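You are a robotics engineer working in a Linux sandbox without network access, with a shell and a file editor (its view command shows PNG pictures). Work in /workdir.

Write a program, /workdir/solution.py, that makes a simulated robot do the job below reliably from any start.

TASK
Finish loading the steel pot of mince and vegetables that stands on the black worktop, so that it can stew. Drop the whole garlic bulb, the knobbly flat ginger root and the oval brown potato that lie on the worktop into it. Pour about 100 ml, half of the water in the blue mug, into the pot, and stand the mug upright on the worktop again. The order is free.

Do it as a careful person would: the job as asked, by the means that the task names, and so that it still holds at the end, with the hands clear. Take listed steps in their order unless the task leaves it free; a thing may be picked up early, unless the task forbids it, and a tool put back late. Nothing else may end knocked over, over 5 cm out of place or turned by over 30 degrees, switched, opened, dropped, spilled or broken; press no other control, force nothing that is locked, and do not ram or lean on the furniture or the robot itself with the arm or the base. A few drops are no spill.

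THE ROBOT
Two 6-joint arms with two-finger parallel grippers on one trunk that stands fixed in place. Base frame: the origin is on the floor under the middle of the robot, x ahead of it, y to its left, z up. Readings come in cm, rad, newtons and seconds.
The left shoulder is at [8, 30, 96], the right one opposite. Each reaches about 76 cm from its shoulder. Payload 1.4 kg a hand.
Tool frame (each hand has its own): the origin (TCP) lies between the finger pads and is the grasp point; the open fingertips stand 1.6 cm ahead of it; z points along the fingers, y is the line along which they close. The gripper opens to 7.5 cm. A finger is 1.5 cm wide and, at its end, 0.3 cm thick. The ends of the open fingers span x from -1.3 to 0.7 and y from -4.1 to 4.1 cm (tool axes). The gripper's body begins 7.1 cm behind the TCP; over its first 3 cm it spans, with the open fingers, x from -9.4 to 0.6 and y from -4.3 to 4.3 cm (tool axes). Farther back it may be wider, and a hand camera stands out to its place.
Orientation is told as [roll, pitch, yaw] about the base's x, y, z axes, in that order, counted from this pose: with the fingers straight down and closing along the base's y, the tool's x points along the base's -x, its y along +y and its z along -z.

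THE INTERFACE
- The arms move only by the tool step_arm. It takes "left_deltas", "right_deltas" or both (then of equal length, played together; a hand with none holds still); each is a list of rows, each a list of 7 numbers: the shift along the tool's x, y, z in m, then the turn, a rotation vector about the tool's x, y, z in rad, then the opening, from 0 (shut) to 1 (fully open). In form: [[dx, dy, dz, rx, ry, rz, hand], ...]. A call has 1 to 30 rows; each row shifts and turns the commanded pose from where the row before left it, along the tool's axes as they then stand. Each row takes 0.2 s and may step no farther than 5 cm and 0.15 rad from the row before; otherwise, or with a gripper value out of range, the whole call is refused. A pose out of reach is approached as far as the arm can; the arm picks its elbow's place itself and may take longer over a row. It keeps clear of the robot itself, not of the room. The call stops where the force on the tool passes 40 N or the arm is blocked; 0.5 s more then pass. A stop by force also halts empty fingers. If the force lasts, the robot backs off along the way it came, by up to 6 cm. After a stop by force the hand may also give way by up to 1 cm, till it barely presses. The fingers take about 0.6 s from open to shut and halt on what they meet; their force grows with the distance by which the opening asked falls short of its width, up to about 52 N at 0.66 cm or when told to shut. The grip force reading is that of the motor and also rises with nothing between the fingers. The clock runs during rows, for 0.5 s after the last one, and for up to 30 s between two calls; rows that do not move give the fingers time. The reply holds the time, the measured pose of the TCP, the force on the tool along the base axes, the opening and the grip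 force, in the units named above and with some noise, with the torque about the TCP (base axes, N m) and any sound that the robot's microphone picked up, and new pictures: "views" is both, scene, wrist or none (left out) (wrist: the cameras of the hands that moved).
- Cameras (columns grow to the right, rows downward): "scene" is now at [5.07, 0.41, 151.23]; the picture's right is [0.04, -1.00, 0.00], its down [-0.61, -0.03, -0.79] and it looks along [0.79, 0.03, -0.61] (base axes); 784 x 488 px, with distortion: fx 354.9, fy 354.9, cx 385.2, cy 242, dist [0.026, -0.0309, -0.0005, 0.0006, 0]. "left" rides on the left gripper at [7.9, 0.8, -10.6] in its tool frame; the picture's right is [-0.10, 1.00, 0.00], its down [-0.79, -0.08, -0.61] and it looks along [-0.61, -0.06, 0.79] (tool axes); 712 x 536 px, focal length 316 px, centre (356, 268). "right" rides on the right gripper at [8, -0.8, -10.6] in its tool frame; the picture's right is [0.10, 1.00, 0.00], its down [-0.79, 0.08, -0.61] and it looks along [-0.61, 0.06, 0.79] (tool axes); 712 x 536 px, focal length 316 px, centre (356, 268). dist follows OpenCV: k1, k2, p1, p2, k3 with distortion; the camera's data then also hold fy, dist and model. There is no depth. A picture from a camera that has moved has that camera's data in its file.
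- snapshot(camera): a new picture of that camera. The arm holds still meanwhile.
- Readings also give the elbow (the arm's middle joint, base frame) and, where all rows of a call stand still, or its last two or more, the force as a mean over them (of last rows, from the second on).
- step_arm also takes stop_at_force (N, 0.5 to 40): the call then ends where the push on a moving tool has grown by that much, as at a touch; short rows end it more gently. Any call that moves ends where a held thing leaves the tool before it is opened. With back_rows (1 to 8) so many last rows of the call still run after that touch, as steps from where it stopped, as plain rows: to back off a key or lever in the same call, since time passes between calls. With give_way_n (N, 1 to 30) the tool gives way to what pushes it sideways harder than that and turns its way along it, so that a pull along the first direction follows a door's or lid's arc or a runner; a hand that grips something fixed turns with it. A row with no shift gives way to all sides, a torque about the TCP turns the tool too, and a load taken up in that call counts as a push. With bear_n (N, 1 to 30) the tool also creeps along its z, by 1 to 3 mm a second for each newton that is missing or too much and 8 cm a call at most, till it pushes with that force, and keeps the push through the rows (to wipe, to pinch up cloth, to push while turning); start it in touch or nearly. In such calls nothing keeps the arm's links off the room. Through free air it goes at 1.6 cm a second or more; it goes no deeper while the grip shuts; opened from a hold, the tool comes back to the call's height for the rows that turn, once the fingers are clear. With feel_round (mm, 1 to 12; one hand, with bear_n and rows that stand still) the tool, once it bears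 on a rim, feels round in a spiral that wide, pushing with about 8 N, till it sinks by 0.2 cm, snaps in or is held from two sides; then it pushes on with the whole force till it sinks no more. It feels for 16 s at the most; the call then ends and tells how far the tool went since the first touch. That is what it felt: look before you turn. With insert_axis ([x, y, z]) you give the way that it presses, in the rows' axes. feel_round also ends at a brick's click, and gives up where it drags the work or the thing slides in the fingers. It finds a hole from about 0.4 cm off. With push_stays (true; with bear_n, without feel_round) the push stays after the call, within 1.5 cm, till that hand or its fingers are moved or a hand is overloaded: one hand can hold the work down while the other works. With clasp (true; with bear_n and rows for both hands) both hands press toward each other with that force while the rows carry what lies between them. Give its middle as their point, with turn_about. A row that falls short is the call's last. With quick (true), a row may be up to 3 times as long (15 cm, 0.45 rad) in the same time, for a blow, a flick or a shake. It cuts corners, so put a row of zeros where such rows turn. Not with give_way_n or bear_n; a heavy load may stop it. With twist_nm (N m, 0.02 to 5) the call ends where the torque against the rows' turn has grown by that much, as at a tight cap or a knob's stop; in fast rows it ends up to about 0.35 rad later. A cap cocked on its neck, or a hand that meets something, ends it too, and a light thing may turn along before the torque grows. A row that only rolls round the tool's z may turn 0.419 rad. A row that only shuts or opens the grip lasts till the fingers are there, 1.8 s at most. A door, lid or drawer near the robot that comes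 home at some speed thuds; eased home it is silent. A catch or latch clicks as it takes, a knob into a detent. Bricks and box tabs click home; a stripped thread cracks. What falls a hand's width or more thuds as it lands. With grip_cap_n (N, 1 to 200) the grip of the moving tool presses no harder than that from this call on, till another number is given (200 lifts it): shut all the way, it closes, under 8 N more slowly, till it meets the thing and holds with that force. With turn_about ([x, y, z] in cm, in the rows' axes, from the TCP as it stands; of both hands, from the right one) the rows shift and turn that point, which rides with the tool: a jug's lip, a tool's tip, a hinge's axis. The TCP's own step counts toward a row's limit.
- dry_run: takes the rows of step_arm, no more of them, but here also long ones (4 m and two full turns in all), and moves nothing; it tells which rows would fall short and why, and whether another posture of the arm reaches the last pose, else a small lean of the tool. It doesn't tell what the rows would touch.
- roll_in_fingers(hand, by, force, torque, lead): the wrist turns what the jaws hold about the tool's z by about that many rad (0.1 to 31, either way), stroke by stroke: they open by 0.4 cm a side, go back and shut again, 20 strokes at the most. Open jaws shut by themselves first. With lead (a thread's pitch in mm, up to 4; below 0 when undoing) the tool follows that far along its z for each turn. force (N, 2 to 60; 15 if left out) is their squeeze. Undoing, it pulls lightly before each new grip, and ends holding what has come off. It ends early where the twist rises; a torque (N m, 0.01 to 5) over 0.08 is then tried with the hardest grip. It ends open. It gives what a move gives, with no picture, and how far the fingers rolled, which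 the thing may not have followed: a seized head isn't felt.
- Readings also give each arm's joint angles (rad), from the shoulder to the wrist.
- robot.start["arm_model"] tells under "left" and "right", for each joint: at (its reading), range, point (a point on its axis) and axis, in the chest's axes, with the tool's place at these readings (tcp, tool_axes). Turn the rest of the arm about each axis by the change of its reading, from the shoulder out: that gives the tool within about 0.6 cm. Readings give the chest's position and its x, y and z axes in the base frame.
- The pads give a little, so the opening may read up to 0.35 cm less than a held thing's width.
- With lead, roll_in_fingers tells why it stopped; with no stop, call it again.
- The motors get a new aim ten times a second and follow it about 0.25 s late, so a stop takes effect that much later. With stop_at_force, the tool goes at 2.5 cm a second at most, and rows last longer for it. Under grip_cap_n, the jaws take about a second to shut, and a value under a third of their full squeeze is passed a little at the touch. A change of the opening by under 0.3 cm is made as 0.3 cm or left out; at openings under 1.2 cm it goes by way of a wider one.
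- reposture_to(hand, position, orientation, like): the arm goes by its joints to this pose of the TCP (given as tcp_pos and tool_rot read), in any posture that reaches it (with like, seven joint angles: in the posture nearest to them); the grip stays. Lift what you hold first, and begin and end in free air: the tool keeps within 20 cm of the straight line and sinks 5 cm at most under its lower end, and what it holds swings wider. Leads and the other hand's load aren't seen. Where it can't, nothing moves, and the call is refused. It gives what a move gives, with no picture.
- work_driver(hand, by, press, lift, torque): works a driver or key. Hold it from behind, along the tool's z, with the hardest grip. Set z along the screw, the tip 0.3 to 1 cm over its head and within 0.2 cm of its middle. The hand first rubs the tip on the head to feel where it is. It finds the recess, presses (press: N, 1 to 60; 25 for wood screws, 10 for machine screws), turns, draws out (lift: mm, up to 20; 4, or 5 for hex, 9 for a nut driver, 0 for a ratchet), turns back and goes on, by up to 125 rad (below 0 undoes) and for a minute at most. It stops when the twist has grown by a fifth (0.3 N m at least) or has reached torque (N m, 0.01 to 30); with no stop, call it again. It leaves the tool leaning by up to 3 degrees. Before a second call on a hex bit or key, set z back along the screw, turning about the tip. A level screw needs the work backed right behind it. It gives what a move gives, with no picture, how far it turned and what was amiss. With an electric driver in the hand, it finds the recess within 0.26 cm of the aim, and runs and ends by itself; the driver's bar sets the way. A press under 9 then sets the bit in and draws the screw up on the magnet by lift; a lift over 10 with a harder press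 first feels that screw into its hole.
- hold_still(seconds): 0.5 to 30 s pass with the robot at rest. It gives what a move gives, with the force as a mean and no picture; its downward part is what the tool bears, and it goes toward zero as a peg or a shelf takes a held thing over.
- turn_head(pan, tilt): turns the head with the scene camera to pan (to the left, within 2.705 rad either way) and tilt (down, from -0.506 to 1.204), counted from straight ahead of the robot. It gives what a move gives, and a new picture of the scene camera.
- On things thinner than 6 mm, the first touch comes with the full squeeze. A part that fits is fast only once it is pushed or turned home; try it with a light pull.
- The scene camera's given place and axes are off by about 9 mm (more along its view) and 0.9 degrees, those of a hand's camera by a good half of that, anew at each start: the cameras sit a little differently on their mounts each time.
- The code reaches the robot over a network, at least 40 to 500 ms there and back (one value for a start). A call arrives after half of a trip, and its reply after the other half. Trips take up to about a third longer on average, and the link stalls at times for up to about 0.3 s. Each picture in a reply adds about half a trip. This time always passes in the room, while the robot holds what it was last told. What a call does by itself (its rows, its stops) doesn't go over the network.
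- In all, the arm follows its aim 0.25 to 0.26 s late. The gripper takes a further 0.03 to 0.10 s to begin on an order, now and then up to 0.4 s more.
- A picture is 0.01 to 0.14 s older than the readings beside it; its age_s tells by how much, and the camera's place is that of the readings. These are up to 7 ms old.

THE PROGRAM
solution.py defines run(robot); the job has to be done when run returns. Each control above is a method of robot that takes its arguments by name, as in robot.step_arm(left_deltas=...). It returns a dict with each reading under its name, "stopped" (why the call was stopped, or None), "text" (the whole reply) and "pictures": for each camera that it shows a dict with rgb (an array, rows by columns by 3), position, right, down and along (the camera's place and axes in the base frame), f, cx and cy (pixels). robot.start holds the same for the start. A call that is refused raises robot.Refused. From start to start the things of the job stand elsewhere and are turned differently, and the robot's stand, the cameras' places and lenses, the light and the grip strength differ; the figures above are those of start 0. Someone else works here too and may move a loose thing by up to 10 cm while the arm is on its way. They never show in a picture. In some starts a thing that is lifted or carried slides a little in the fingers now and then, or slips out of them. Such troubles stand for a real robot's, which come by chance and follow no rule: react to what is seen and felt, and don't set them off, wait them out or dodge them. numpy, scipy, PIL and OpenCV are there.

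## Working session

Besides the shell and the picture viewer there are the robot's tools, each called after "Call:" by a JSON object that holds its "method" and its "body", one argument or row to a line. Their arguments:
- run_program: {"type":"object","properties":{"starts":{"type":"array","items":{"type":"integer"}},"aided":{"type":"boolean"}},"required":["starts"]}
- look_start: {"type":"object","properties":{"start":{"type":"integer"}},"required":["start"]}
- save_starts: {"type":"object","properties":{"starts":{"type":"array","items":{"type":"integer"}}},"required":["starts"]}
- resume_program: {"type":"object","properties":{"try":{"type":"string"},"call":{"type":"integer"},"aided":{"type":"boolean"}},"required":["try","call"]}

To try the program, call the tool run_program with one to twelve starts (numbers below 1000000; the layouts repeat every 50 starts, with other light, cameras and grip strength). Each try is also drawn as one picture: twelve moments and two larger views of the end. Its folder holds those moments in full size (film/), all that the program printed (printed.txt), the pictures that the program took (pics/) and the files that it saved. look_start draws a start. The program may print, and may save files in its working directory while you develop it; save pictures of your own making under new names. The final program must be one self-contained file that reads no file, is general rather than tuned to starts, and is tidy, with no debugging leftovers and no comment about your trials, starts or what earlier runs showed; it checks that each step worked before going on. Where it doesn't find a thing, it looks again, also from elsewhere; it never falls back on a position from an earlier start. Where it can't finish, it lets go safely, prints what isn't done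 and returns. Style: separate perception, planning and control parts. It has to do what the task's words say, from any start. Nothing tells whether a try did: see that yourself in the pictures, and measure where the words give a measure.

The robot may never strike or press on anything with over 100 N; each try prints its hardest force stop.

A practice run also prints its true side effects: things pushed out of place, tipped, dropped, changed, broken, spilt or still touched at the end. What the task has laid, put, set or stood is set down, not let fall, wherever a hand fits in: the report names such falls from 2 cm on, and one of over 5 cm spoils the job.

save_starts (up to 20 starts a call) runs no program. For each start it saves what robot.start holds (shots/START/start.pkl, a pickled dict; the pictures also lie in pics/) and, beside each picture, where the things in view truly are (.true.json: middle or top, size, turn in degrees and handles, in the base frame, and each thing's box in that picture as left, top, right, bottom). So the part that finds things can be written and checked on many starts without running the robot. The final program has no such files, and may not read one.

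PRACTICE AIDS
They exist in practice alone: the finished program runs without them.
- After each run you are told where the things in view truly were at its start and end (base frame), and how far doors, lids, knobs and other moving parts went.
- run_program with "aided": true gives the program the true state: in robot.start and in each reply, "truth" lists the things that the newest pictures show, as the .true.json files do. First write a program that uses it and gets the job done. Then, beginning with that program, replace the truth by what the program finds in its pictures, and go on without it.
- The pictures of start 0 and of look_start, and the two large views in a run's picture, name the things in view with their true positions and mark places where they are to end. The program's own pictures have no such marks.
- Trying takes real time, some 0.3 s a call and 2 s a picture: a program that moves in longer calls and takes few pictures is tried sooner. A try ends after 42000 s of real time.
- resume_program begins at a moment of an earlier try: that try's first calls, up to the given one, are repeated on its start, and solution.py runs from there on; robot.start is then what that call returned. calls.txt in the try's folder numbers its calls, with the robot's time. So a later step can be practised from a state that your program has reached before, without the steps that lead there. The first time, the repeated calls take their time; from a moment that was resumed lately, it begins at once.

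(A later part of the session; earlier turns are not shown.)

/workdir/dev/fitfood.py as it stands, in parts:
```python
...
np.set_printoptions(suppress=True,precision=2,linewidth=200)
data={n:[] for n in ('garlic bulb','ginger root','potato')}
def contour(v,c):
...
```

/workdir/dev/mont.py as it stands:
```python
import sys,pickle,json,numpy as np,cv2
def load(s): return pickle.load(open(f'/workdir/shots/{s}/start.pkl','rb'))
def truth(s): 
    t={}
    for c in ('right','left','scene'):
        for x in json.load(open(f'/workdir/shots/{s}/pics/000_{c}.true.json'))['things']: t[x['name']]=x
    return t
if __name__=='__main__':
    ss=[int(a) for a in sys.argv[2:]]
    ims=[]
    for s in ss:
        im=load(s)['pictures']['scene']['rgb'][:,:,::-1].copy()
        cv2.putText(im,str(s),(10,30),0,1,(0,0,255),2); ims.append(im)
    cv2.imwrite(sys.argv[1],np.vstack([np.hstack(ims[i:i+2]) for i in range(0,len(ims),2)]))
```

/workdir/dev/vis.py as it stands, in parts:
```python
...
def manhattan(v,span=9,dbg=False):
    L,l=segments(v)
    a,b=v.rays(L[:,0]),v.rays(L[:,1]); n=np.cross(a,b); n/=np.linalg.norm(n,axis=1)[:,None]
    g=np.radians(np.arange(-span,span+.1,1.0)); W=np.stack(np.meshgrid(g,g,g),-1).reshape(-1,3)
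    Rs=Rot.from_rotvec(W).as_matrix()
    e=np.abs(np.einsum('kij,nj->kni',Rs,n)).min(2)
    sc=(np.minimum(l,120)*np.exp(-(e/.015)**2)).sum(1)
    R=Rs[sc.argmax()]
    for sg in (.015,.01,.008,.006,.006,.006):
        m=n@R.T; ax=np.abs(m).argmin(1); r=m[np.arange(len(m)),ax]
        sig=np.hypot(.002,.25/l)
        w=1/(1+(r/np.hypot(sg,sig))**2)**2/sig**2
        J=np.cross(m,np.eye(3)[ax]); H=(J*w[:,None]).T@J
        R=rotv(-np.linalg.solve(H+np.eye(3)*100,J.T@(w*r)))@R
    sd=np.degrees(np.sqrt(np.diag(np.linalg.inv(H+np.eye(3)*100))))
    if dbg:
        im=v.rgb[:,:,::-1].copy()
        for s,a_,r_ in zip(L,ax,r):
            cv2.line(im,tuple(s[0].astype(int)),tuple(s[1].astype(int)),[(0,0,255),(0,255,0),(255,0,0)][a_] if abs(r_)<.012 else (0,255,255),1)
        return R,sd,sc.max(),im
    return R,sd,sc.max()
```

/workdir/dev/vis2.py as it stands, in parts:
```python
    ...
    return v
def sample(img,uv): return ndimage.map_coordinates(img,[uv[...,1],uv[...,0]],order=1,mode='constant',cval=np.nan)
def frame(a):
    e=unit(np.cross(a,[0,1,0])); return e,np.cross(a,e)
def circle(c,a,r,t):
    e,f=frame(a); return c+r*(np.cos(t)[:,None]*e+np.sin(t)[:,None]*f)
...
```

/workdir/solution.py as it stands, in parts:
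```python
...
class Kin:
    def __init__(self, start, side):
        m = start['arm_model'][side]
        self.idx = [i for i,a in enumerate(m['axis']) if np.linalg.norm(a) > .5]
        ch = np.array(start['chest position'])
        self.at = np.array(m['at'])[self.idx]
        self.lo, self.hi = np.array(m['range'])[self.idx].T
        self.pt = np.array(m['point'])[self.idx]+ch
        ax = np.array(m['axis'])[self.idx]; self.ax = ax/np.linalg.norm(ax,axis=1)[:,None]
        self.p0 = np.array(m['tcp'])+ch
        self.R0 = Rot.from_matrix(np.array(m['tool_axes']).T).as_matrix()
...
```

View /workdir/view/s.png

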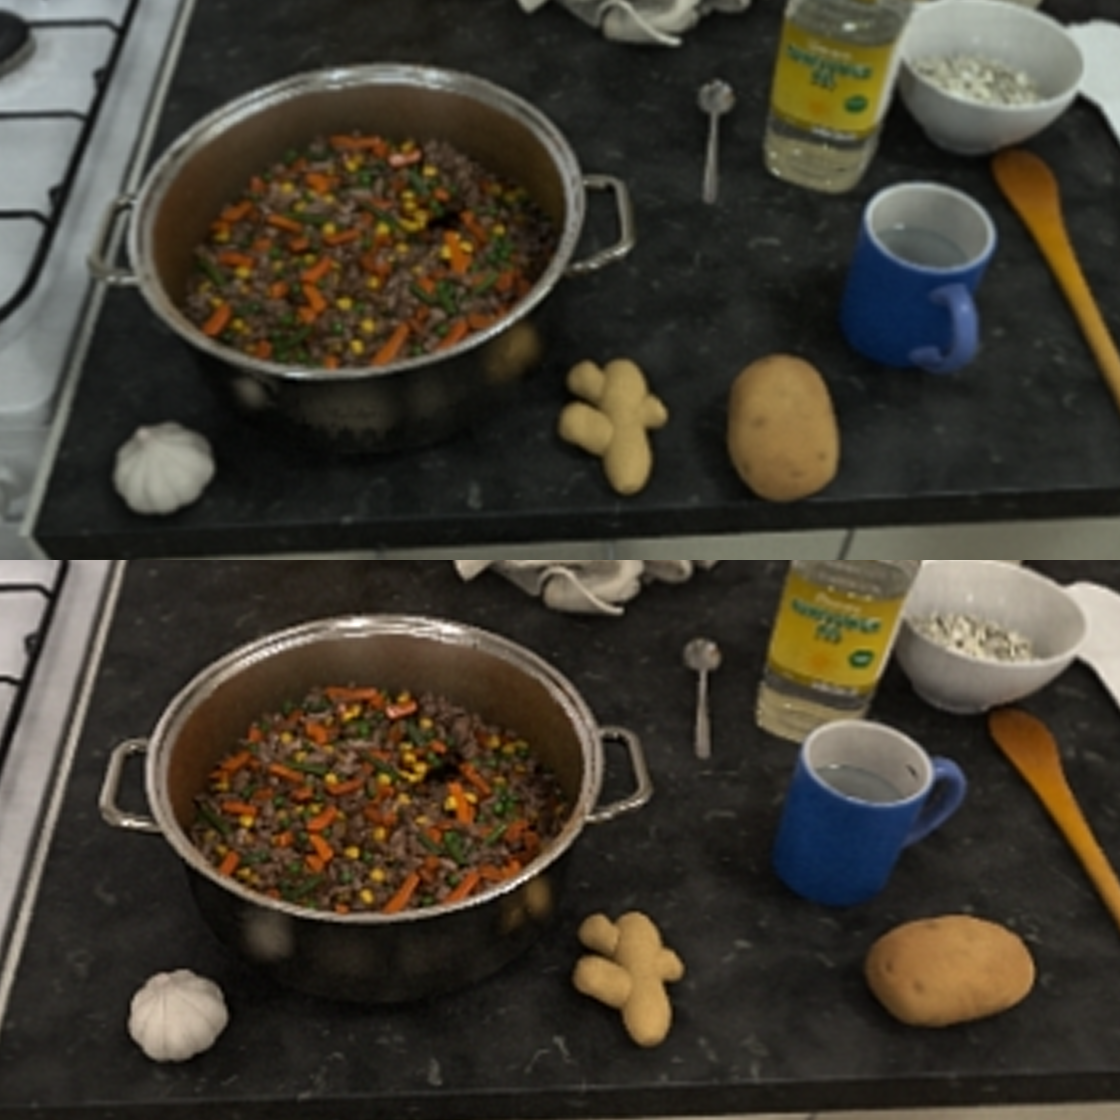

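```bash
mkdir -p /workdir/src && cd /workdir/src && cat > 00_head.py <<'E'
"""Load a stew pot: put in the garlic, the ginger and the potato, and pour in 100 ml from the mug.

The parts, in order: geometry, models of the things and of the robot, perception, planning, control
and the job itself. Lengths are in cm, angles in rad and volumes in ml, all in the base frame.
"""
import math
from dataclasses import dataclass, replace
from functools import cached_property

import cv2
import numpy as np
from scipy import ndimage
from scipy.optimize import brentq, least_squares
from scipy.spatial.transform import Rotation


E
cat > 10_geometry.py <<'E'
# ======================================================================================
# Geometry
# ======================================================================================

FORWARD, LEFT, UP = np.eye(3)
TURN = 2 * math.pi


def length(vectors):
    return np.linalg.norm(vectors, axis=-1)


def unit(vectors):
    return vectors / np.maximum(length(vectors), 1e-9)[..., None]


def dot(first, second):
    return (first * second).sum(-1)


def level_part(vectors):
    return vectors * np.array([1.0, 1.0, 0.0])


def bearing(angles):
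    """Level unit vectors at these angles from straight ahead."""
    angles = np.asarray(angles, float)
    return np.stack([np.cos(angles), np.sin(angles), np.zeros_like(angles)], -1)


def azimuth(vectors):
    return np.arctan2(vectors[..., 1], vectors[..., 0])


def angle_between(first, second):
    return np.arccos(np.clip(dot(unit(first), unit(second)), -1, 1))


def round_angles(count):
    return np.arange(count) * TURN / count


def rotation(vectors):
    vectors = np.array(vectors, float)
    return Rotation.from_rotvec(vectors.reshape(-1, 3)).as_matrix().reshape(vectors.shape + (3,))


def about(axis, angles):
    return rotation(axis * np.asarray(angles, float)[..., None])


def rotation_vector(matrix):
    return Rotation.from_matrix(matrix).as_rotvec()


def turned(matrices, vectors):
    return (matrices @ np.asarray(vectors, float)[..., None])[..., 0]


def combinations(*values):
    """Every combination of the given values, as one flat array for each argument."""
    return [grid.ravel() for grid in np.meshgrid(*values, indexing="ij")]


def ramp(values, low, high):
    """0 up to low, 1 from high on, and straight in between."""
    return np.clip((values - low) / (high - low), 0, 1)


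@dataclass(frozen=True)
class Pose:
    """A place with its axes (the matrix's columns), or an array of such."""
    position: np.ndarray
    axes: np.ndarray

    def __matmul__(self, other):
        return Pose(self.position + turned(self.axes, other.position), self.axes @ other.axes)

    def __getitem__(self, index):
        return Pose(self.position[index], self.axes[index])

    def inverse(self):
        back = np.swapaxes(self.axes, -1, -2)
        return Pose(-turned(back, self.position), back)

    def shifted(self, shift):
        position = self.position + shift
        return Pose(position, np.broadcast_to(self.axes, position.shape + (3,)))

    def carry(self, points):
        """Where a list of points, given in this pose's own frame, lies."""
        return self.position[..., None, :] + points @ np.swapaxes(self.axes, -1, -2)

    @property
    def z(self):
        return self.axes[..., 2]


def chain(first, last, count):
    return np.linspace(first, last, count)


E
cat > 20_things.py <<'E'
# ======================================================================================
# Models of the things
# ======================================================================================

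WORKTOP_Z = 92.0
NO_BALLS = np.zeros((0, 4))


@dataclass(frozen=True, eq=False)
class Shape:
    """Balls (x, y, z, radius) over the thing's foot, and for a vessel its round wall."""
    name: str
    height: float
    balls: np.ndarray
    radius: float = 0.0
    wall: float = 0.0
    filled_to: float = 0.0


@dataclass(frozen=True, eq=False)
class Food(Shape):
    """A food, with the point and the width at which it is gripped along its own y."""
    colour: str = "tan"
    grip_point: tuple = (0.0, 0.0, 0.0)
    grip_width: float = 0.0
    period: float = TURN


@dataclass(frozen=True, eq=False)
class Thing:
    shape: Shape
    pose: Pose

    @property
    def position(self):
        return self.pose.position

    @property
    def top(self):
        return self.position + self.shape.height * self.pose.z

    @cached_property
    def balls(self):
        return np.c_[self.pose.carry(self.shape.balls[:, :3]), self.shape.balls[:, 3]]


def standing(shape, position, yaw=0.0):
    return Thing(shape, Pose(np.asarray(position, float), about(UP, yaw)))


GARLIC = Food(
    "garlic bulb", 5.1,
    np.vstack([np.c_[0.62 * bearing(round_angles(6))[:, :2], np.full((6, 2), 2.12)],
               [[0, 0, 3.3, 1.1], [0, 0, 4.7, 0.4]]]),
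    colour="white", grip_point=(0, 0, 2.2), grip_width=5.4, period=0.0)
POTATO = Food(
    "potato", 5.3,
    np.array([[x, y, 2.65, 2.83] for x in (-1.57, 1.57) for y in (-0.21, 0.21)]
             + [[x, 0, 2.65, 2.45] for x in (-2.05, 2.05)]
             + [[0, y, 2.65, 3.08] for y in (-0.1, 0.1)]),
    grip_point=(0, 0, 2.55), grip_width=6.4, period=math.pi)
GINGER = Food(
    "ginger root", 2.8,
    np.vstack([[[-3.5, -0.59, 1.38, 1.16]],
               chain([-2.55, -0.68, 1.38, 1.36], [0.68, -0.46, 1.38, 1.26], 4),
               chain([1.5, -0.55, 1.38, 1.33], [3.15, -0.73, 1.38, 1.46], 3),
               chain([-0.79, 0.57, 1.38, 1.23], [0.17, 2.08, 1.38, 1.2], 3),
               chain([2.38, 0.62, 1.38, 0.71], [3.61, 1.5, 1.38, 1.04], 3),
               chain([0.7, -1.73, 1.38, 0.84], [0.8, -2.3, 1.38, 0.97], 2)]),
    grip_point=(-2.8, -0.66, 1.38), grip_width=2.7)
GINGER_OVERTURNED = replace(GINGER, balls=GINGER.balls * [1, -1, 1, 1], grip_point=(-2.8, 0.66, 1.38))
FOODS = {POTATO.name: (POTATO,), GINGER.name: (GINGER, GINGER_OVERTURNED), GARLIC.name: (GARLIC,)}

POT = Shape(
    "pot", 10.7,
    np.array([[side * x, y, 8.3, 0.7] for side in (-1, 1)
              for x, y in [(14.6, -3.7), (15.8, -3.6), (14.6, 3.7), (15.8, 3.6)]
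              + [(16.5, y) for y in np.linspace(-2.8, 2.8, 5)]]),
    radius=13.9, wall=1.0, filled_to=5.0)
MUG = Shape(
    "mug", 9.5,
    np.array([[x, 0, z, 0.7] for x, z in [(4.4, 7.6), (5.4, 7.8), (6.4, 7.3), (7.0, 6.3), (7.0, 5.1),
                                          (6.5, 4.0), (5.6, 3.1), (4.5, 2.6)]]),
    radius=3.9, wall=0.4, filled_to=5.5)
BOTTLE = Shape("oil bottle", 27.3, NO_BALLS, radius=4.4, wall=4.4, filled_to=27.3)

MUG_WHITE_RADIUS = 3.72
MUG_INNER_RADIUS = 3.5
MUG_INNER_DEPTH = 8.9
MUG_MASS = 0.3


def water_at_depth(depth):
    """The water in the upright mug when its surface lies this far under the rim."""
    return math.pi * MUG_INNER_RADIUS ** 2 * (MUG_INNER_DEPTH - depth)


def water_kept(tilt):
    """The most water that stays in the mug at this tilt."""
    across = np.linspace(-MUG_INNER_RADIUS, MUG_INNER_RADIUS, 201)
    chord = 2 * np.sqrt(MUG_INNER_RADIUS ** 2 - across ** 2)
    column = np.maximum(MUG_INNER_DEPTH - (across + MUG_INNER_RADIUS) * math.tan(tilt), 0)
    return float((chord * column).sum() * (across[1] - across[0]))


def tilt_keeping(water):
    return brentq(lambda tilt: water_kept(tilt) - np.clip(water, 10, 330), 0, 1.5)


def carried_balls(thing):
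    """Balls that cover a thing, in its own frame."""
    if thing.shape is not MUG:
        return thing.shape.balls
    ring = 2.9 * bearing(round_angles(10))
    rings = [np.c_[ring + z * UP, np.full(10, 1.1)] for z in (1.0, 4.7, 8.5)]
    return np.vstack(rings + [MUG.balls])


E
cat > 30_robot.py <<'E'
# ======================================================================================
# Model of the robot
# ======================================================================================

FINGERS_DOWN = np.diag([-1.0, 1.0, -1.0])
FULL_OPENING = 7.5
FINGER_APEX = np.array([0.45, 3.88, 1.55])


def tool_axes(heading, pitch, roll=0.0):
    """The fingers lean toward the heading by pitch from straight down, then roll about themselves."""
    return about(UP, heading) @ about(-LEFT, pitch) @ FINGERS_DOWN @ about(UP, roll)


def hand_balls(opening):
    """Balls that cover the hand and its camera, in the tool frame."""
    balls = []
    for z, back, radius in [(1.35, -1.3, 0.22), (0.6, -2.1, 0.3), (-0.4, -3.2, 0.42), (-1.6, -4.5, 0.6),
                            (-3.2, -6.4, 0.9), (-5.4, -9.0, 1.35)]:
        count = 3 if z > -1 else 4 if z > -3 else 5
        for x in np.linspace(back + radius, 0.7 - radius, count):
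            balls += [[x, side * (opening / 2 + radius), z, radius] for side in (-1, 1)]
    rail = max(3.0, opening / 2 + 0.8, 5.2 - opening / 2)
    balls += [[x, y, -8.4, 2.0] for x in (-8.0, -4.4, -0.8) for y in (-rail, 0, rail)]
    balls += [[-4.4, 0, z, 3.4] for z in (-12.0, -15.5, -19.0)]
    balls += [[x, 0, -12.2, 1.6] for x in (0.5, 3.0, 5.5)] + [[8.7, 0, -11.6, 2.5]]
    return np.array(balls)


class Linkage:
    """Kinematics of one arm; every method takes arrays of postures or poses as well as single ones."""
    SHOULDER_OUT, UPPER_ARM, FOREARM, WRIST_LINK, ELBOW_CRANK = 2.0, 26.4, 25.23, 7.4, 0.2395
    WRIST_TO_TCP = np.array([4.41, 0.0, 16.67])
    LOWEST = np.array([-1.5, -1.3, 0.55, -1.5, -1.5, -2.0])
    HIGHEST = np.array([1.5, 1.75, 2.95, 1.5, 1.5, 2.0])

    def __init__(self, side):
        self.sign = 1 if side == "left" else -1
        self.base = np.array([6.0, 30.0 * self.sign, 96.0])

    def frames(self, joints):
        """A point on each joint's axis, the axes' directions and the tool's pose."""
        swing, shoulder, elbow, wrist, yaw, roll = np.moveaxis(joints, -1, 0)
        out, normal = bearing(swing), bearing(swing + math.pi / 2)

        def from_upright(angle):
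            return np.sin(angle)[..., None] * out + np.cos(angle)[..., None] * UP

        def mixed(first, second, angle):
            return np.cos(angle)[..., None] * first + np.sin(angle)[..., None] * second

        link = from_upright(shoulder + elbow + wrist)
        yaw_axis = from_upright(shoulder + elbow + wrist - math.pi / 2)
        z, y = mixed(link, normal, yaw), mixed(normal, -link, yaw)
        axes = np.stack([mixed(-yaw_axis, -y, roll), mixed(y, -yaw_axis, roll), z], -1)
        at_shoulder = self.base + self.SHOULDER_OUT * out
        at_elbow = at_shoulder + self.UPPER_ARM * from_upright(shoulder)
        at_wrist = at_elbow + self.FOREARM * from_upright(shoulder + elbow - self.ELBOW_CRANK)
        at_hand = at_wrist + self.WRIST_LINK * link
        points = np.stack([self.base + 0 * out, at_shoulder, at_elbow, at_wrist, at_hand, at_hand], -2)
        directions = np.stack([UP + 0 * out, normal, normal, normal, yaw_axis, -z], -2)
        return points, directions, Pose(at_hand + axes @ self.WRIST_TO_TCP, axes)

    def pose(self, joints):
        return self.frames(joints)[2]

    def joints(self, pose):
        """The posture for a tool pose. Where the pose is too far off, the elbow comes out straight."""
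        hand = pose.position - pose.axes @ self.WRIST_TO_TCP - self.base
        swing = azimuth(hand)
        out = bearing(swing)
        yaw = np.arcsin(np.clip(dot(pose.z, bearing(swing + math.pi / 2)), -1, 1))
        pitch = np.arctan2(dot(pose.z, out), -pose.z[..., 2])
        under = -np.cos(pitch)[..., None] * out - np.sin(pitch)[..., None] * UP
        roll = np.arctan2(dot(under, pose.axes[..., 1]), dot(under, pose.axes[..., 0]))
        ahead = dot(hand, out) - self.SHOULDER_OUT - self.WRIST_LINK * np.sin(pitch)
        above = hand[..., 2] + self.WRIST_LINK * np.cos(pitch)
        upper, fore = self.UPPER_ARM, self.FOREARM
        cosine = (ahead ** 2 + above ** 2 - upper ** 2 - fore ** 2) / (2 * upper * fore)
        bend = np.arccos(np.clip(cosine, -1, 1))
        shoulder = np.arctan2(ahead, above) - np.arctan2(fore * np.sin(bend), upper + fore * np.cos(bend))
        elbow = bend + self.ELBOW_CRANK
        return np.stack([swing, shoulder, elbow, math.pi - pitch - shoulder - elbow, yaw, roll], -1)

    def margin(self, joints):
        """How far the nearest joint is from the end of its useful range; below 0 it is past it."""
        return np.minimum(joints - self.LOWEST, self.HIGHEST - joints).min(-1)

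    def jacobian(self, joints, point):
        """How a point that rides on the hand shifts (first three rows) and turns with each joint."""
        points, directions, _ = self.frames(joints)
        return np.vstack([np.cross(directions, point - points).T, directions.T])

    def body(self, joints, riders):
        """Centres and radii of balls that cover the forearm, the wrist and what rides on the tool."""
        points, directions, pose = self.frames(joints)
        elbow, wrist, hand = points[..., 2, :], points[..., 3, :], points[..., 4, :]
        links = np.stack([(elbow + wrist) / 2, (elbow + 3 * wrist) / 4, wrist,
                          hand + 5.5 * directions[..., 4, :]], -2)
        centres = np.concatenate([pose.carry(riders[:, :3]), links], -2)
        return centres, np.r_[riders[:, 3], 4.0, 4.0, 4.5, 3.8]


E
cat > 40_perception.py <<'E'
# ======================================================================================
# Perception
# ======================================================================================

class View:
    """A picture without distortion, the camera's pose (right, down, along) and colour maps of it."""

    def __init__(self, picture):
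        self.focal = np.array([picture["f"], picture.get("fy", picture["f"])], float)
        self.centre = np.array([picture["cx"], picture["cy"]], float)
        rgb = np.ascontiguousarray(picture["rgb"])
        if picture.get("dist") is not None:
            lens = np.vstack([np.c_[np.diag(self.focal), self.centre], UP])
            rgb = cv2.undistort(rgb, lens, np.array(picture["dist"], float))
        self.rgb = cv2.GaussianBlur(rgb.astype(np.float32), (0, 0), 0.6)
        axes = np.array([picture["right"], picture["down"], picture["along"]], float).T
        self.camera = Pose(np.array(picture["position"], float), Rotation.from_matrix(axes).as_matrix())
        self.hidden = np.zeros(rgb.shape[:2], bool)

    @property
    def eye(self):
        return self.camera.position

    def project(self, points):
        local = (points - self.eye) @ self.camera.axes
        return local[..., :2] / np.maximum(local[..., 2:], 0.1) * self.focal + self.centre

    def rays(self, pixels):
        flat = (pixels - self.centre) / self.focal
        return unit(np.concatenate([flat, np.ones_like(flat[..., :1])], -1) @ self.camera.axes.T)

    def covered(self, points):
        """The pixels inside the convex outline of these points."""
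        mask = np.zeros(self.hidden.shape, np.uint8)
        corners = np.clip(self.project(points), -4000, 4000).astype(np.int32)
        return cv2.fillConvexPoly(mask, cv2.convexHull(corners), 1) > 0

    def lookup(self, image, points):
        """The image's values where the points show, and 0 where they are out of sight."""
        padded = np.pad(np.where(self.hidden, 0, image).astype(np.float32), 1)
        pixels = np.clip(self.project(points) + 1.5, 0, np.array(padded.shape[::-1]) - 1).astype(int)
        return padded[pixels[..., 1], pixels[..., 0]]

    def sample(self, image, pixels):
        """The image's values between pixels, and NaN where they are out of sight."""
        return ndimage.map_coordinates(np.where(self.hidden, np.nan, image), [pixels[..., 1], pixels[..., 0]],
                                       order=1, mode="constant", cval=np.nan)

    def sees(self, points):
        return self.lookup(~self.hidden, points) > 0

    @cached_property
    def tints(self):
        """Redness and yellowness: log ratios of the channels, counted from the room's greys."""
        logs = np.log(self.rgb + 6)
        tints = logs[..., :2] - logs[..., 1:]
        grey = (self.rgb[..., 1] > 50) & (np.abs(tints).max(-1) < 0.25) & ~self.hidden
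        return np.moveaxis(tints - (np.median(tints[grey], 0) if grey.any() else 0), -1, 0)

    @cached_property
    def brightness(self):
        return np.log(self.rgb[..., 0] + 25)

    @cached_property
    def blueness(self):
        return 2 * (self.rgb[..., 2] - self.rgb[..., 0]) / (self.rgb[..., 2] + self.rgb[..., 0] + 25)

    def likeness(self, colour):
        """For each pixel, from -1 to 1, how well it has the colour."""
        red, yellow = self.tints
        light = ramp(self.rgb[..., 0] / np.percentile(self.rgb[..., 0][~self.hidden], 85), 0.3, 0.5)
        if colour == "tan":
            match = light * ramp(yellow, 0.17, 0.3) * ramp(yellow, 0.95, 0.75) * ramp(red, 0.02, 0.1)
        elif colour == "white":
            match = light * ramp(np.abs(yellow), 0.25, 0.15) * ramp(np.abs(red), 0.2, 0.12)
        elif colour == "yellow":
            match = light * ramp(yellow, 0.75, 1.0) * ramp(np.abs(red - 0.1), 0.25, 0.15)
        elif colour == "blue":
            match = ramp(-red - yellow, 0.3, 0.7)
        else:
            match = ramp(cv2.GaussianBlur(np.abs(red - cv2.GaussianBlur(red, (0, 0), 2.5)), (0, 0), 2), 0.03, 0.08)
        return 2 * match - 1


def hide_hand(view, tool, opening):
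    """Mark the pixels of a hand camera's view that the hand itself takes up."""
    half = opening / 2
    finger = np.array([(0.75, -0.05, 1.65), (0.75, 0.4, 1.65), (-1.3, -0.05, 1.65), (0.7, 2.7, -5.9),
                       (0.7, 0.0, -6.5), (-9.0, 0.0, -6.0), (0.7, 1.6, -7.2)])
    rail = max(4.6, 6.0 - half)
    parts = [(finger + half * LEFT) * [1, side, 1] for side in (-1, 1)]
    parts.append(np.array([(x, y, z) for x in (0.7, -9.4) for y in (-rail, rail) for z in (-6.0, -12.0)]))
    hand = np.any([view.covered(tool.carry(part)) for part in parts], 0)
    view.hidden = view.hidden | ndimage.binary_dilation(hand, iterations=3)


def camera_mount(view, tool):
    """The hand camera's pose on the open hand, from where the fingertips show against a light wall."""
    mount = tool.inverse() @ view.camera
    rays = []
    for side in (-1, 1):
        expected = view.project(tool.carry(FINGER_APEX[None] * [1, side, 1]))[0]
        left, top = expected.astype(int) - 36
        patch = view.rgb[top:top + 80, left:left + 72].mean(-1)
        wall, finger = np.median(patch[:8]), np.percentile(patch[-10:], 10)
        labels, count = ndimage.label(patch < (wall + finger) / 2)
        if wall < 1.5 * finger or count == 0:
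            return None
        rows, columns = np.nonzero(labels == 1 + np.bincount(labels[-1], minlength=count + 1)[1:].argmax())
        apex = np.array([left + columns[rows <= rows.min() + 2].mean(), top + rows.min() - 0.5])
        rays.append(tool.axes.T @ view.rays(apex))
    reach = np.linalg.lstsq(np.c_[-rays[0], rays[1]], 2 * FINGER_APEX[1] * LEFT, rcond=None)[0]
    position = FINGER_APEX * [1, 0, 1] - (rays[0] * reach[0] + rays[1] * reach[1]) / 2
    return Pose(position, mount.axes) if length(position - mount.position) < 2.5 else None


def straight_edges(view):
    """For each straight edge, the normal of the plane through it and the camera, and its length."""
    grey = view.rgb.mean(-1)
    contrast = np.log(cv2.GaussianBlur(grey, (0, 0), 0.4) + 25) - np.log(cv2.GaussianBlur(grey, (0, 0), 12) + 25)
    found = cv2.createLineSegmentDetector().detect(np.clip(128 + 260 * contrast, 0, 255).astype(np.uint8))[0]
    ends = np.zeros((0, 2, 2)) if found is None else found.reshape(-1, 2, 2).astype(float)
    shunned = ndimage.binary_dilation(view.hidden | (view.blueness > 0.6), iterations=4)
    shunned[:3] = shunned[-3:] = shunned[:, :3] = shunned[:, -3:] = True
    probes = np.array([[0.8, 0.2], [0.5, 0.5], [0.2, 0.8]]) @ ends
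    pixels = np.clip(probes, 0, np.array(grey.shape[::-1]) - 1).astype(int)
    lengths = length(ends[:, 0] - ends[:, 1])
    keep = (lengths > 18) & ~shunned[pixels[..., 1], pixels[..., 0]].any(1)
    return unit(np.cross(view.rays(ends[keep, 0]), view.rays(ends[keep, 1]))), lengths[keep]


def room_correction(view, doubt):
    """The turn that lines the picture's edges (tiles, cupboards) up with the base axes.

    doubt is the spread of the error expected. Returns the rotation vector and its covariance.
    """
    normals, lengths = straight_edges(view)
    trials = np.stack(combinations(*[np.linspace(-2.6, 2.6, 17) * doubt] * 3), -1)
    misses = np.abs(np.einsum("kij,nj->kni", rotation(trials), normals)).min(-1, initial=1)
    support = (np.minimum(lengths, 120) * np.exp(-(misses / (0.008 + 0.12 * doubt)) ** 2)).sum(-1)
    correction = trials[np.argmax(support - 25 * dot(trials, trials) / doubt ** 2)]
    noise = np.hypot(0.002, 0.25 / lengths)
    for tolerance in (0.015, 0.01, 0.008, 0.006, 0.006, 0.006):
        corrected = normals @ rotation(correction).T
        along = np.eye(3)[np.abs(corrected).argmin(-1)]
        miss, slope = dot(corrected, along), np.cross(corrected, along)
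        weight = 1 / (noise * (1 + miss ** 2 / (tolerance ** 2 + noise ** 2))) ** 2
        information = (slope.T * weight) @ slope
        step = np.linalg.solve(information + np.eye(3) / doubt ** 2,
                               slope.T @ (weight * miss) + correction / doubt ** 2)
        correction = rotation_vector(rotation(-step) @ rotation(correction))
    return correction, 4 * np.linalg.inv(information + np.eye(3))


def ball_outline(view, thing):
    """Points round each ball as the camera sees it, their outward directions, and which are on the outline."""
    centres, radii = thing.balls[:, :3] - view.eye, thing.balls[:, 3]
    sight = unit(centres)[:, None]
    side = unit(np.cross(sight, view.camera.axes[:, 1]))
    angles = round_angles(28)[:, None]
    sine = np.minimum(radii / length(centres), 0.9)[:, None, None]
    outward = (np.cos(angles) * side + np.sin(angles) * np.cross(sight, side)) * np.sqrt(1 - sine ** 2) - sight * sine
    points = (centres[:, None] + radii[:, None, None] * outward).reshape(-1, 3)
    gaps = np.sqrt(np.maximum(dot(centres, centres) - (unit(points) @ centres.T) ** 2, 0)) - radii
    return points + view.eye, outward.reshape(-1, 3), gaps.min(-1) > -0.02


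def rim_outline(view, thing, radius, height):
    """A circle round a vessel's axis, in the same form as ball_outline."""
    radial = bearing(round_angles(72)) @ thing.pose.axes.T
    points = thing.position + height * thing.pose.z + radius * radial
    outward = unit(np.cross(np.cross(thing.pose.z, radial), points - view.eye))
    return points, outward * np.sign(dot(outward, radial))[:, None], np.ones(72, bool)


def wall_outline(view, mug):
    """The two straight sides of the mug, in the same form as ball_outline."""
    axis = mug.pose.z
    toward = view.eye - mug.position - axis * dot(view.eye - mug.position, axis)
    cosine = min(MUG.radius / length(toward), 0.95)
    sides = np.repeat([-1.0, 1.0], 14)[:, None] * np.cross(axis, unit(toward))
    outward = cosine * unit(toward) + math.sqrt(1 - cosine ** 2) * sides
    depths = np.tile(np.linspace(0.8, 7.0, 14), 2)[:, None]
    return mug.top - depths * axis + (MUG.radius - 0.021 * depths) * outward, outward, np.ones(28, bool)


def outlines(view, thing):
    """A thing's outlines, each with the image that is higher inside of it than outside."""
    if thing.shape is POT:
        return [(view.brightness, rim_outline(view, thing, POT.radius - 0.1, POT.height - 0.25))]
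    if thing.shape is MUG:
        return [(view.brightness, rim_outline(view, thing, MUG_WHITE_RADIUS, MUG.height)),
                (view.blueness, wall_outline(view, thing))]
    return [(view.brightness, ball_outline(view, thing))]


def find_edges(view, image, pixels, normals, reach):
    """Along each normal, where within reach the image falls most steeply, and by how much."""
    steps = np.arange(-reach - 1, reach + 1.01, 0.5)
    profiles = view.sample(image, pixels[:, None] + normals[:, None] * steps[:, None])
    falls, steps = np.nan_to_num(profiles[:, :-2] - profiles[:, 2:]), steps[1:-1]
    best = (falls * (1 - 0.3 * (steps / reach) ** 2))[:, 1:-1].argmax(-1) + 1
    before, peak, after = (falls[np.arange(len(best)), best + k] for k in (-1, 0, 1))
    fraction = np.clip((before - after) / np.minimum(before - 2 * peak + after, -1e-6), -1, 1)
    return pixels + normals * (steps[best] + 0.25 * fraction)[:, None], peak


def fit_outline(view, thing, leeway, reaches):
    """Move a thing till its outline lies on the picture's edges.

    leeway tells how far it may shift along and turn about the base axes; reaches are the shrinking
    distances within which edges are sought. Returns the thing and the share of its outline that fits.
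    """
    leeway = np.array(leeway, float)
    free = leeway > 0

    def moved(values):
        change = np.zeros(6)
        change[free] = values * leeway[free]
        return Thing(thing.shape, Pose(thing.position + change[:3], rotation(change[3:]) @ thing.pose.axes))

    pixel = max(dot(thing.top - view.eye, view.camera.z), 5.0) / view.focal[0]
    values, share = np.zeros(free.sum()), 0.0
    for reach in reaches:
        reach = max(reach / pixel, 1.5)
        targets = []
        for image, (points, outward, shown) in outlines(view, moved(values)):
            shown = shown & view.sees(points)
            pixels = view.project(points[shown])
            normals = unit(view.project(points[shown] + 0.1 * outward[shown]) - pixels)
            edges, strength = find_edges(view, image, pixels, normals, reach)
            targets.append((shown, edges, normals, ramp(strength, 0.02, 0.15)))
        weights = np.concatenate([target[3] for target in targets])
        if weights.sum() < 12:
            return thing, 0.0

        def misses(trial):
            return np.concatenate([dot(view.project(outline[0][shown]) - edges, normals)
                                   for (_, outline), (shown, edges, normals, _) in
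                                   zip(outlines(view, moved(trial)), targets)])

        scale = max(reach / 4, 0.5)
        values = least_squares(lambda trial: np.r_[misses(trial) * weights / scale, trial], values,
                               loss="soft_l1" if reach > 8 else "cauchy", max_nfev=12).x
        share = np.mean((np.abs(misses(values)) < max(1.0, 0.15 / pixel)) & (weights > 0.3))
    return moved(values), share


def probes(view, thing, margin):
    """Points that should show the thing's colour and points that should not, margin from its outline."""
    if thing.shape is POT:
        ring = [rim_outline(view, thing, radius, POT.height)[0] for radius in (13.4, 14.2 + margin, 12.6 - margin)]
        return ring[0], np.vstack(ring[1:])
    if thing.shape is MUG:
        toward = azimuth(thing.pose.axes.T @ (view.eye - thing.position))
        near = bearing(toward + np.linspace(-0.9, 0.9, 9))
        sides, outward, _ = (part[::2] for part in wall_outline(view, thing))
        blue = thing.pose.carry(np.vstack([3.9 * near + (9.4 - 1.3 * margin) * UP, 3.6 * near + 1.5 * margin * UP]))
        other = thing.pose.carry(np.vstack([(3.6 - margin) * bearing(round_angles(18)) + MUG.height * UP,
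                                            3.7 * near - 1.5 * margin * UP]))
        low = dot(thing.top - sides, thing.pose.z) > 2.5
        return np.vstack([blue, (sides - margin * outward)[low]]), np.vstack([other, sides + margin * outward])
    points, outward, shown = ball_outline(view, thing)
    stride = max(1, shown.sum() // 36)
    points, outward = points[shown][::stride], outward[shown][::stride]
    return np.vstack([points - margin * outward, thing.balls[:, :3]]), points + margin * outward


def colour_of(shape):
    return "blue" if shape is MUG else shape.colour


def best_placing(view, image, things, spans, step, margin):
    """Try each thing at shifts within spans; the one that best matches the image, and how well (up to 1)."""
    shifts = np.stack(combinations(*[np.arange(-int(span / step), int(span / step) + 1) * step for span in spans]), -1)
    best = (things[0], -1.0)
    for thing in things:
        inner, outer = probes(view, thing, margin)
        values = view.lookup(image, np.vstack([inner, outer]) + shifts[:, None])
        scores = (values[:, :len(inner)].mean(-1) - values[:, len(inner):].mean(-1)) / 2
        index = np.argmax(scores - 0.002 * length(shifts))
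        if scores[index] > best[1]:
            best = (Thing(thing.shape, thing.pose.shifted(shifts[index])), float(scores[index]))
    return best


def colour_spots(view, image, height, size, count, allowed=None):
    """Places on the worktop over which the image has its strongest patches of about this size."""
    x, y = np.meshgrid(np.arange(25.0, 100.0, 0.5), np.arange(-80.0, 65.0, 0.5), indexing="ij")
    places = np.stack([x, y, np.full_like(x, WORKTOP_Z)], -1)
    seen = np.maximum(view.lookup(image, places + height * UP), 0)
    patches = ndimage.gaussian_filter(seen, 0.6 * size) - 0.8 * ndimage.gaussian_filter(seen, 1.6 * size)
    peaks = (patches == ndimage.maximum_filter(patches, int(2 * size))) & (patches > 0.08)
    if allowed is not None:
        peaks &= allowed(places)
    return places[peaks][np.argsort(-patches[peaks])[:count]]


def with_handles(view, vessel, image):
    """The vessel turned so that its handles lie where the image shows them."""
    body = view.covered(np.vstack([rim_outline(view, vessel, vessel.shape.radius + 0.25, height)[0]
                                   for height in (0.0, vessel.shape.height)]))
    trials = [standing(vessel.shape, vessel.position, yaw) for yaw in round_angles(120)]
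    scores = view.lookup(np.where(body, 0, image), np.array([trial.balls[:, :3] for trial in trials])).sum(-1)
    return trials[int(np.argmax(ndimage.gaussian_filter1d(scores, 1.0, mode="wrap")))]


def ridges(view):
    """From -1 to 1, how much brighter each pixel is than its surroundings."""
    fine = cv2.GaussianBlur(view.brightness, (0, 0), 0.8) - cv2.GaussianBlur(view.brightness, (0, 0), 4.0)
    return np.clip(fine / 0.15, -1, 1)


def find_pot(view):
    """The pot, found by its speckled filling and its bright rim, or None."""
    bright = ridges(view)
    for spot in colour_spots(view, view.likeness("speckled"), POT.filled_to, 16.0, 3):
        pot, score = best_placing(view, bright, [standing(POT, spot)], (8, 6, 0), 0.35, 0.4)
        if score > 0.3:
            pot, share = fit_outline(view, pot, (2, 2, 0, 0, 0, 0), (0.6, 0.3))
            if share > 0.4:
                return with_handles(view, pot, np.minimum(bright, 2 * ramp(bright, 0.0, 0.6) - 1))
    return None


def find_mug(view):
    blue = view.likeness("blue")
    placings = [best_placing(view, blue, [standing(MUG, spot)], (5, 4, 0), 0.3, 0.5)
                for spot in colour_spots(view, blue, 4.0, 7.0, 4)]
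    for mug, score in sorted(placings, key=lambda placing: -placing[1]):
        if score > 0.55:
            mug, share = fit_outline(view, mug, (1, 1, 0, 0, 0, 0), (0.6, 0.3))
            if share > 0.4:
                return with_handles(view, mug, blue)
    return None


def find_bottle(view):
    """The oil bottle, found by its yellow label; it only matters as something to keep clear of."""
    spots = colour_spots(view, view.likeness("yellow"), 9.5, 7.0, 1)
    return standing(BOTTLE, spots[0] + 3.5 * unit(level_part(spots[0] - view.eye))) if len(spots) else None


def food_trials(name, position, yaws=None):
    """The food at this place in each of the ways that it can lie."""
    return [standing(shape, position, yaw) for shape in FOODS[name]
            for yaw in (np.arange(0, shape.period + 0.01, math.pi / 12) if yaws is None else yaws)]


def find_food(view, name, pot, others):
    """The food as it lies on the worktop within reach of the pot and clear of the other things, or None."""
    shape = FOODS[name][0]
    image = view.likeness(shape.colour)
    for vessel in (thing for thing in [pot, *others] if thing.shape.radius):
        image = np.where(view.covered(rim_outline(view, vessel, vessel.shape.radius, vessel.shape.height)[0]), 0, image)

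    def allowed(places):
        distance = length(places - pot.position)
        free = [length(places - thing.position) > 3.0 + thing.shape.radius for thing in others]
        return np.all([distance > POT.radius, distance < 52.0, *free], 0)

    placings = [best_placing(view, image, food_trials(name, spot), (1.6, 1.6, 0), 0.4, 0.45)
                for spot in colour_spots(view, image, shape.height / 2, 5.5, 6, allowed)]
    for food, score in sorted(placings, key=lambda placing: -placing[1]):
        if score > 0.62:
            food, share = fit_outline(view, food, (1, 1, 0, 0, 0, 0.2 * bool(shape.period)), (0.6, 0.3))
            if share > 0.5:
                return food
    return None


def find_again(view, thing, span):
    """A thing in a hand camera's view, within span of where it is expected, or None."""
    image = cv2.GaussianBlur(view.likeness(colour_of(thing.shape)).astype(np.float32), (0, 0), 1.5)
    turns = 0.3 * bool(getattr(thing.shape, "period", 0))
    trials = [Thing(thing.shape, Pose(thing.position, about(UP, turn) @ thing.pose.axes))
              for turn in np.unique([-turns, 0, turns])]
    thing, _ = best_placing(view, image, trials, (span,) * 3, 0.45, 0.55)
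    thing, score = best_placing(view, image, [thing], (0.6,) * 3, 0.15, 0.35)
    thing, share = fit_outline(view, thing, (1, 1, 1, 0, 0, turns), (0.6, 0.35, 0.2, 0.15))
    return thing if score > 0.4 and share > 0.45 else None


E
cd /workdir && cat > dev/build.py <<'E'
import sys,glob
src=''.join(open(f).read() for f in sorted(glob.glob('/workdir/src/[0-9]*.py'))).rstrip()+'\n'
open('/workdir/dev/sol.py','w').write(src)
if len(sys.argv)>1:
    extra=''.join('\n\n'+open(f'/workdir/dev/{a}.py').read() for a in sys.argv[1:] if a!='final')
    open('/workdir/solution.py','w').write(src+extra)
E
cat > dev/ts.py <<'E'
import sys,time,pickle; sys.path.insert(0,'/workdir/dev')
from sol import *
import sol
from mont import load,truth
np.set_printoptions(suppress=True,precision=1,linewidth=200)
def survey(pic):
    v=View(pic); c,cov=room_correction(v,.016); v.camera=Pose(v.eye,rotation(c)@v.camera.axes)
    out={}; out['steel pot']=pot=find_pot(v); out['mug']=mug=find_mug(v); out['sunflower oil bottle']=find_bottle(v)
    oth=[mug] if mug else []
    if pot:
        for n in FOODS:
            out[n]=f=find_food(v,n,pot,oth)
            if f: oth.append(f)
    return v,out
if __name__=='__main__':
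  for s in range(20):
    t0=time.time(); v,out=survey(load(s)['pictures']['scene']); t=truth(s); line=f'{s} {time.time()-t0:.1f}s'
    for n,th in out.items():
        if th is None: line+=f' | {n[:6]} NONE'; continue
        d=(th.position-t[n]['centre'])[:2]; dy=(np.degrees(azimuth(th.pose.axes[:,0]))-t[n]['yaw']); per=360 if n in('mug','ginger root') else 180
        line+=f' | {n[:6]} {d}'+('' if n[:3] in('gar','sun') else f' {(dy+per/2)%per-per/2:.0f}')+('*' if th.shape is GINGER_OVERTURNED else '')
    print(line)
E
python3 dev/build.py && python3 dev/ts.py
```

```text
0 1.0s | steel  [-0.8 -0.1] -90 | mug [-1.2  2.6] 3 | sunflo [-3.1  2. ] | potato [-1.   0.6] -3 | ginger [-0.8  0.4] -0 | garlic [-1.1 -0.3]
1 0.9s | steel  [ 0.8 -0.3] 0 | mug NONE | sunflo [-0.8  1.7] | potato [1.  0.1] -2 | ginger [ 0.7 -0.1] -1 | garlic [ 0.5 -0.5]
2 1.0s | steel  [0.5 0.3] -90 | mug [2.2 0.4] 3 | sunflo [-0.1  0.9] | potato NONE | ginger [ 0.4 -0. ] -0 | garlic [0.1 0.3]
3 0.6s | steel  NONE | mug [-0.1  1.1] 168 | sunflo [0.2 0.8]Traceback (most recent call last):
  File "/workdir/dev/ts.py", line 20, in <module>
    d=(th.position-t[n]['centre'])[:2]; dy=(np.degrees(azimuth(th.pose.axes[:,0]))-t[n]['yaw']); per=360 if n in('mug','ginger root') else 180
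                   ~^^^
KeyError: 'sunflower oil bottle'
```

```bash
cd /workdir; cat > dev/draw.py <<'E'
from sol import *
def overlay(v,things,centre=None,S=3,size=(760,440),mask=True):
    im=v.rgb[:,:,::-1].copy()
    if mask: im[v.hidden]=im[v.hidden]*.6+np.array([60,0,0])
    im=im.clip(0,255).astype(np.uint8)
    u=v.centre if centre is None else v.project(np.asarray(centre,float)); o=np.array(size)/2-S*u
    im=cv2.warpAffine(im,np.array([[S,0,o[0]],[0,S,o[1]]]),size,flags=cv2.INTER_CUBIC if S>1 else cv2.INTER_AREA)
    for th in things:
        if th is None: continue
        if th.shape is BOTTLE: P=[rim_outline(v,th,4.4,h)[0] for h in (0,15)]
        else:
            P=[o_[0][o_[2]] for _,o_ in outlines(v,th)]
            if th.shape.radius: P.append(th.balls[:,:3])
        for p in v.project(np.vstack(P))*S+o: cv2.circle(im,(int(p[0]*4),int(p[1]*4)),4,(0,255,0),-1,cv2.LINE_AA,2)
    return im
def label(im,t): cv2.putText(im,str(t),(5,18),0,.55,(0,0,255),2); return im
def grid(ims,cols,out='/workdir/view/s.png'):
    ims=list(ims)
    while len(ims)%cols: ims.append(np.zeros_like(ims[0]))
    cv2.imwrite(out,np.vstack([np.hstack(ims[i:i+cols]) for i in range(0,len(ims),cols)]))
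E
cat > /tmp/a.py <<'E'
import sys; sys.path.insert(0,'/workdir/dev')
from ts import *; from draw import *
ims=[]
for s in (0,1,2,3):
    v,out=survey(load(s)['pictures']['scene']); c=np.array(truth(s)['steel pot']['centre'])+[0,-14,0]
    ims.append(label(overlay(v,out.values(),c,2.2,(760,400)),s))
    if s in (0,3):
        u=v.project(c); M=np.array([[2.2,0,380-2.2*u[0]],[0,2.2,200-2.2*u[1]]])
        x=np.dstack([v.likeness('blue'),ridges(v),v.likeness('speckled')]); ims.append(cv2.warpAffine(((x+1)*127).astype(np.uint8),M,(760,400)))
grid(ims,2)
E
python3 /tmp/a.py
```

```text
(no output)
```

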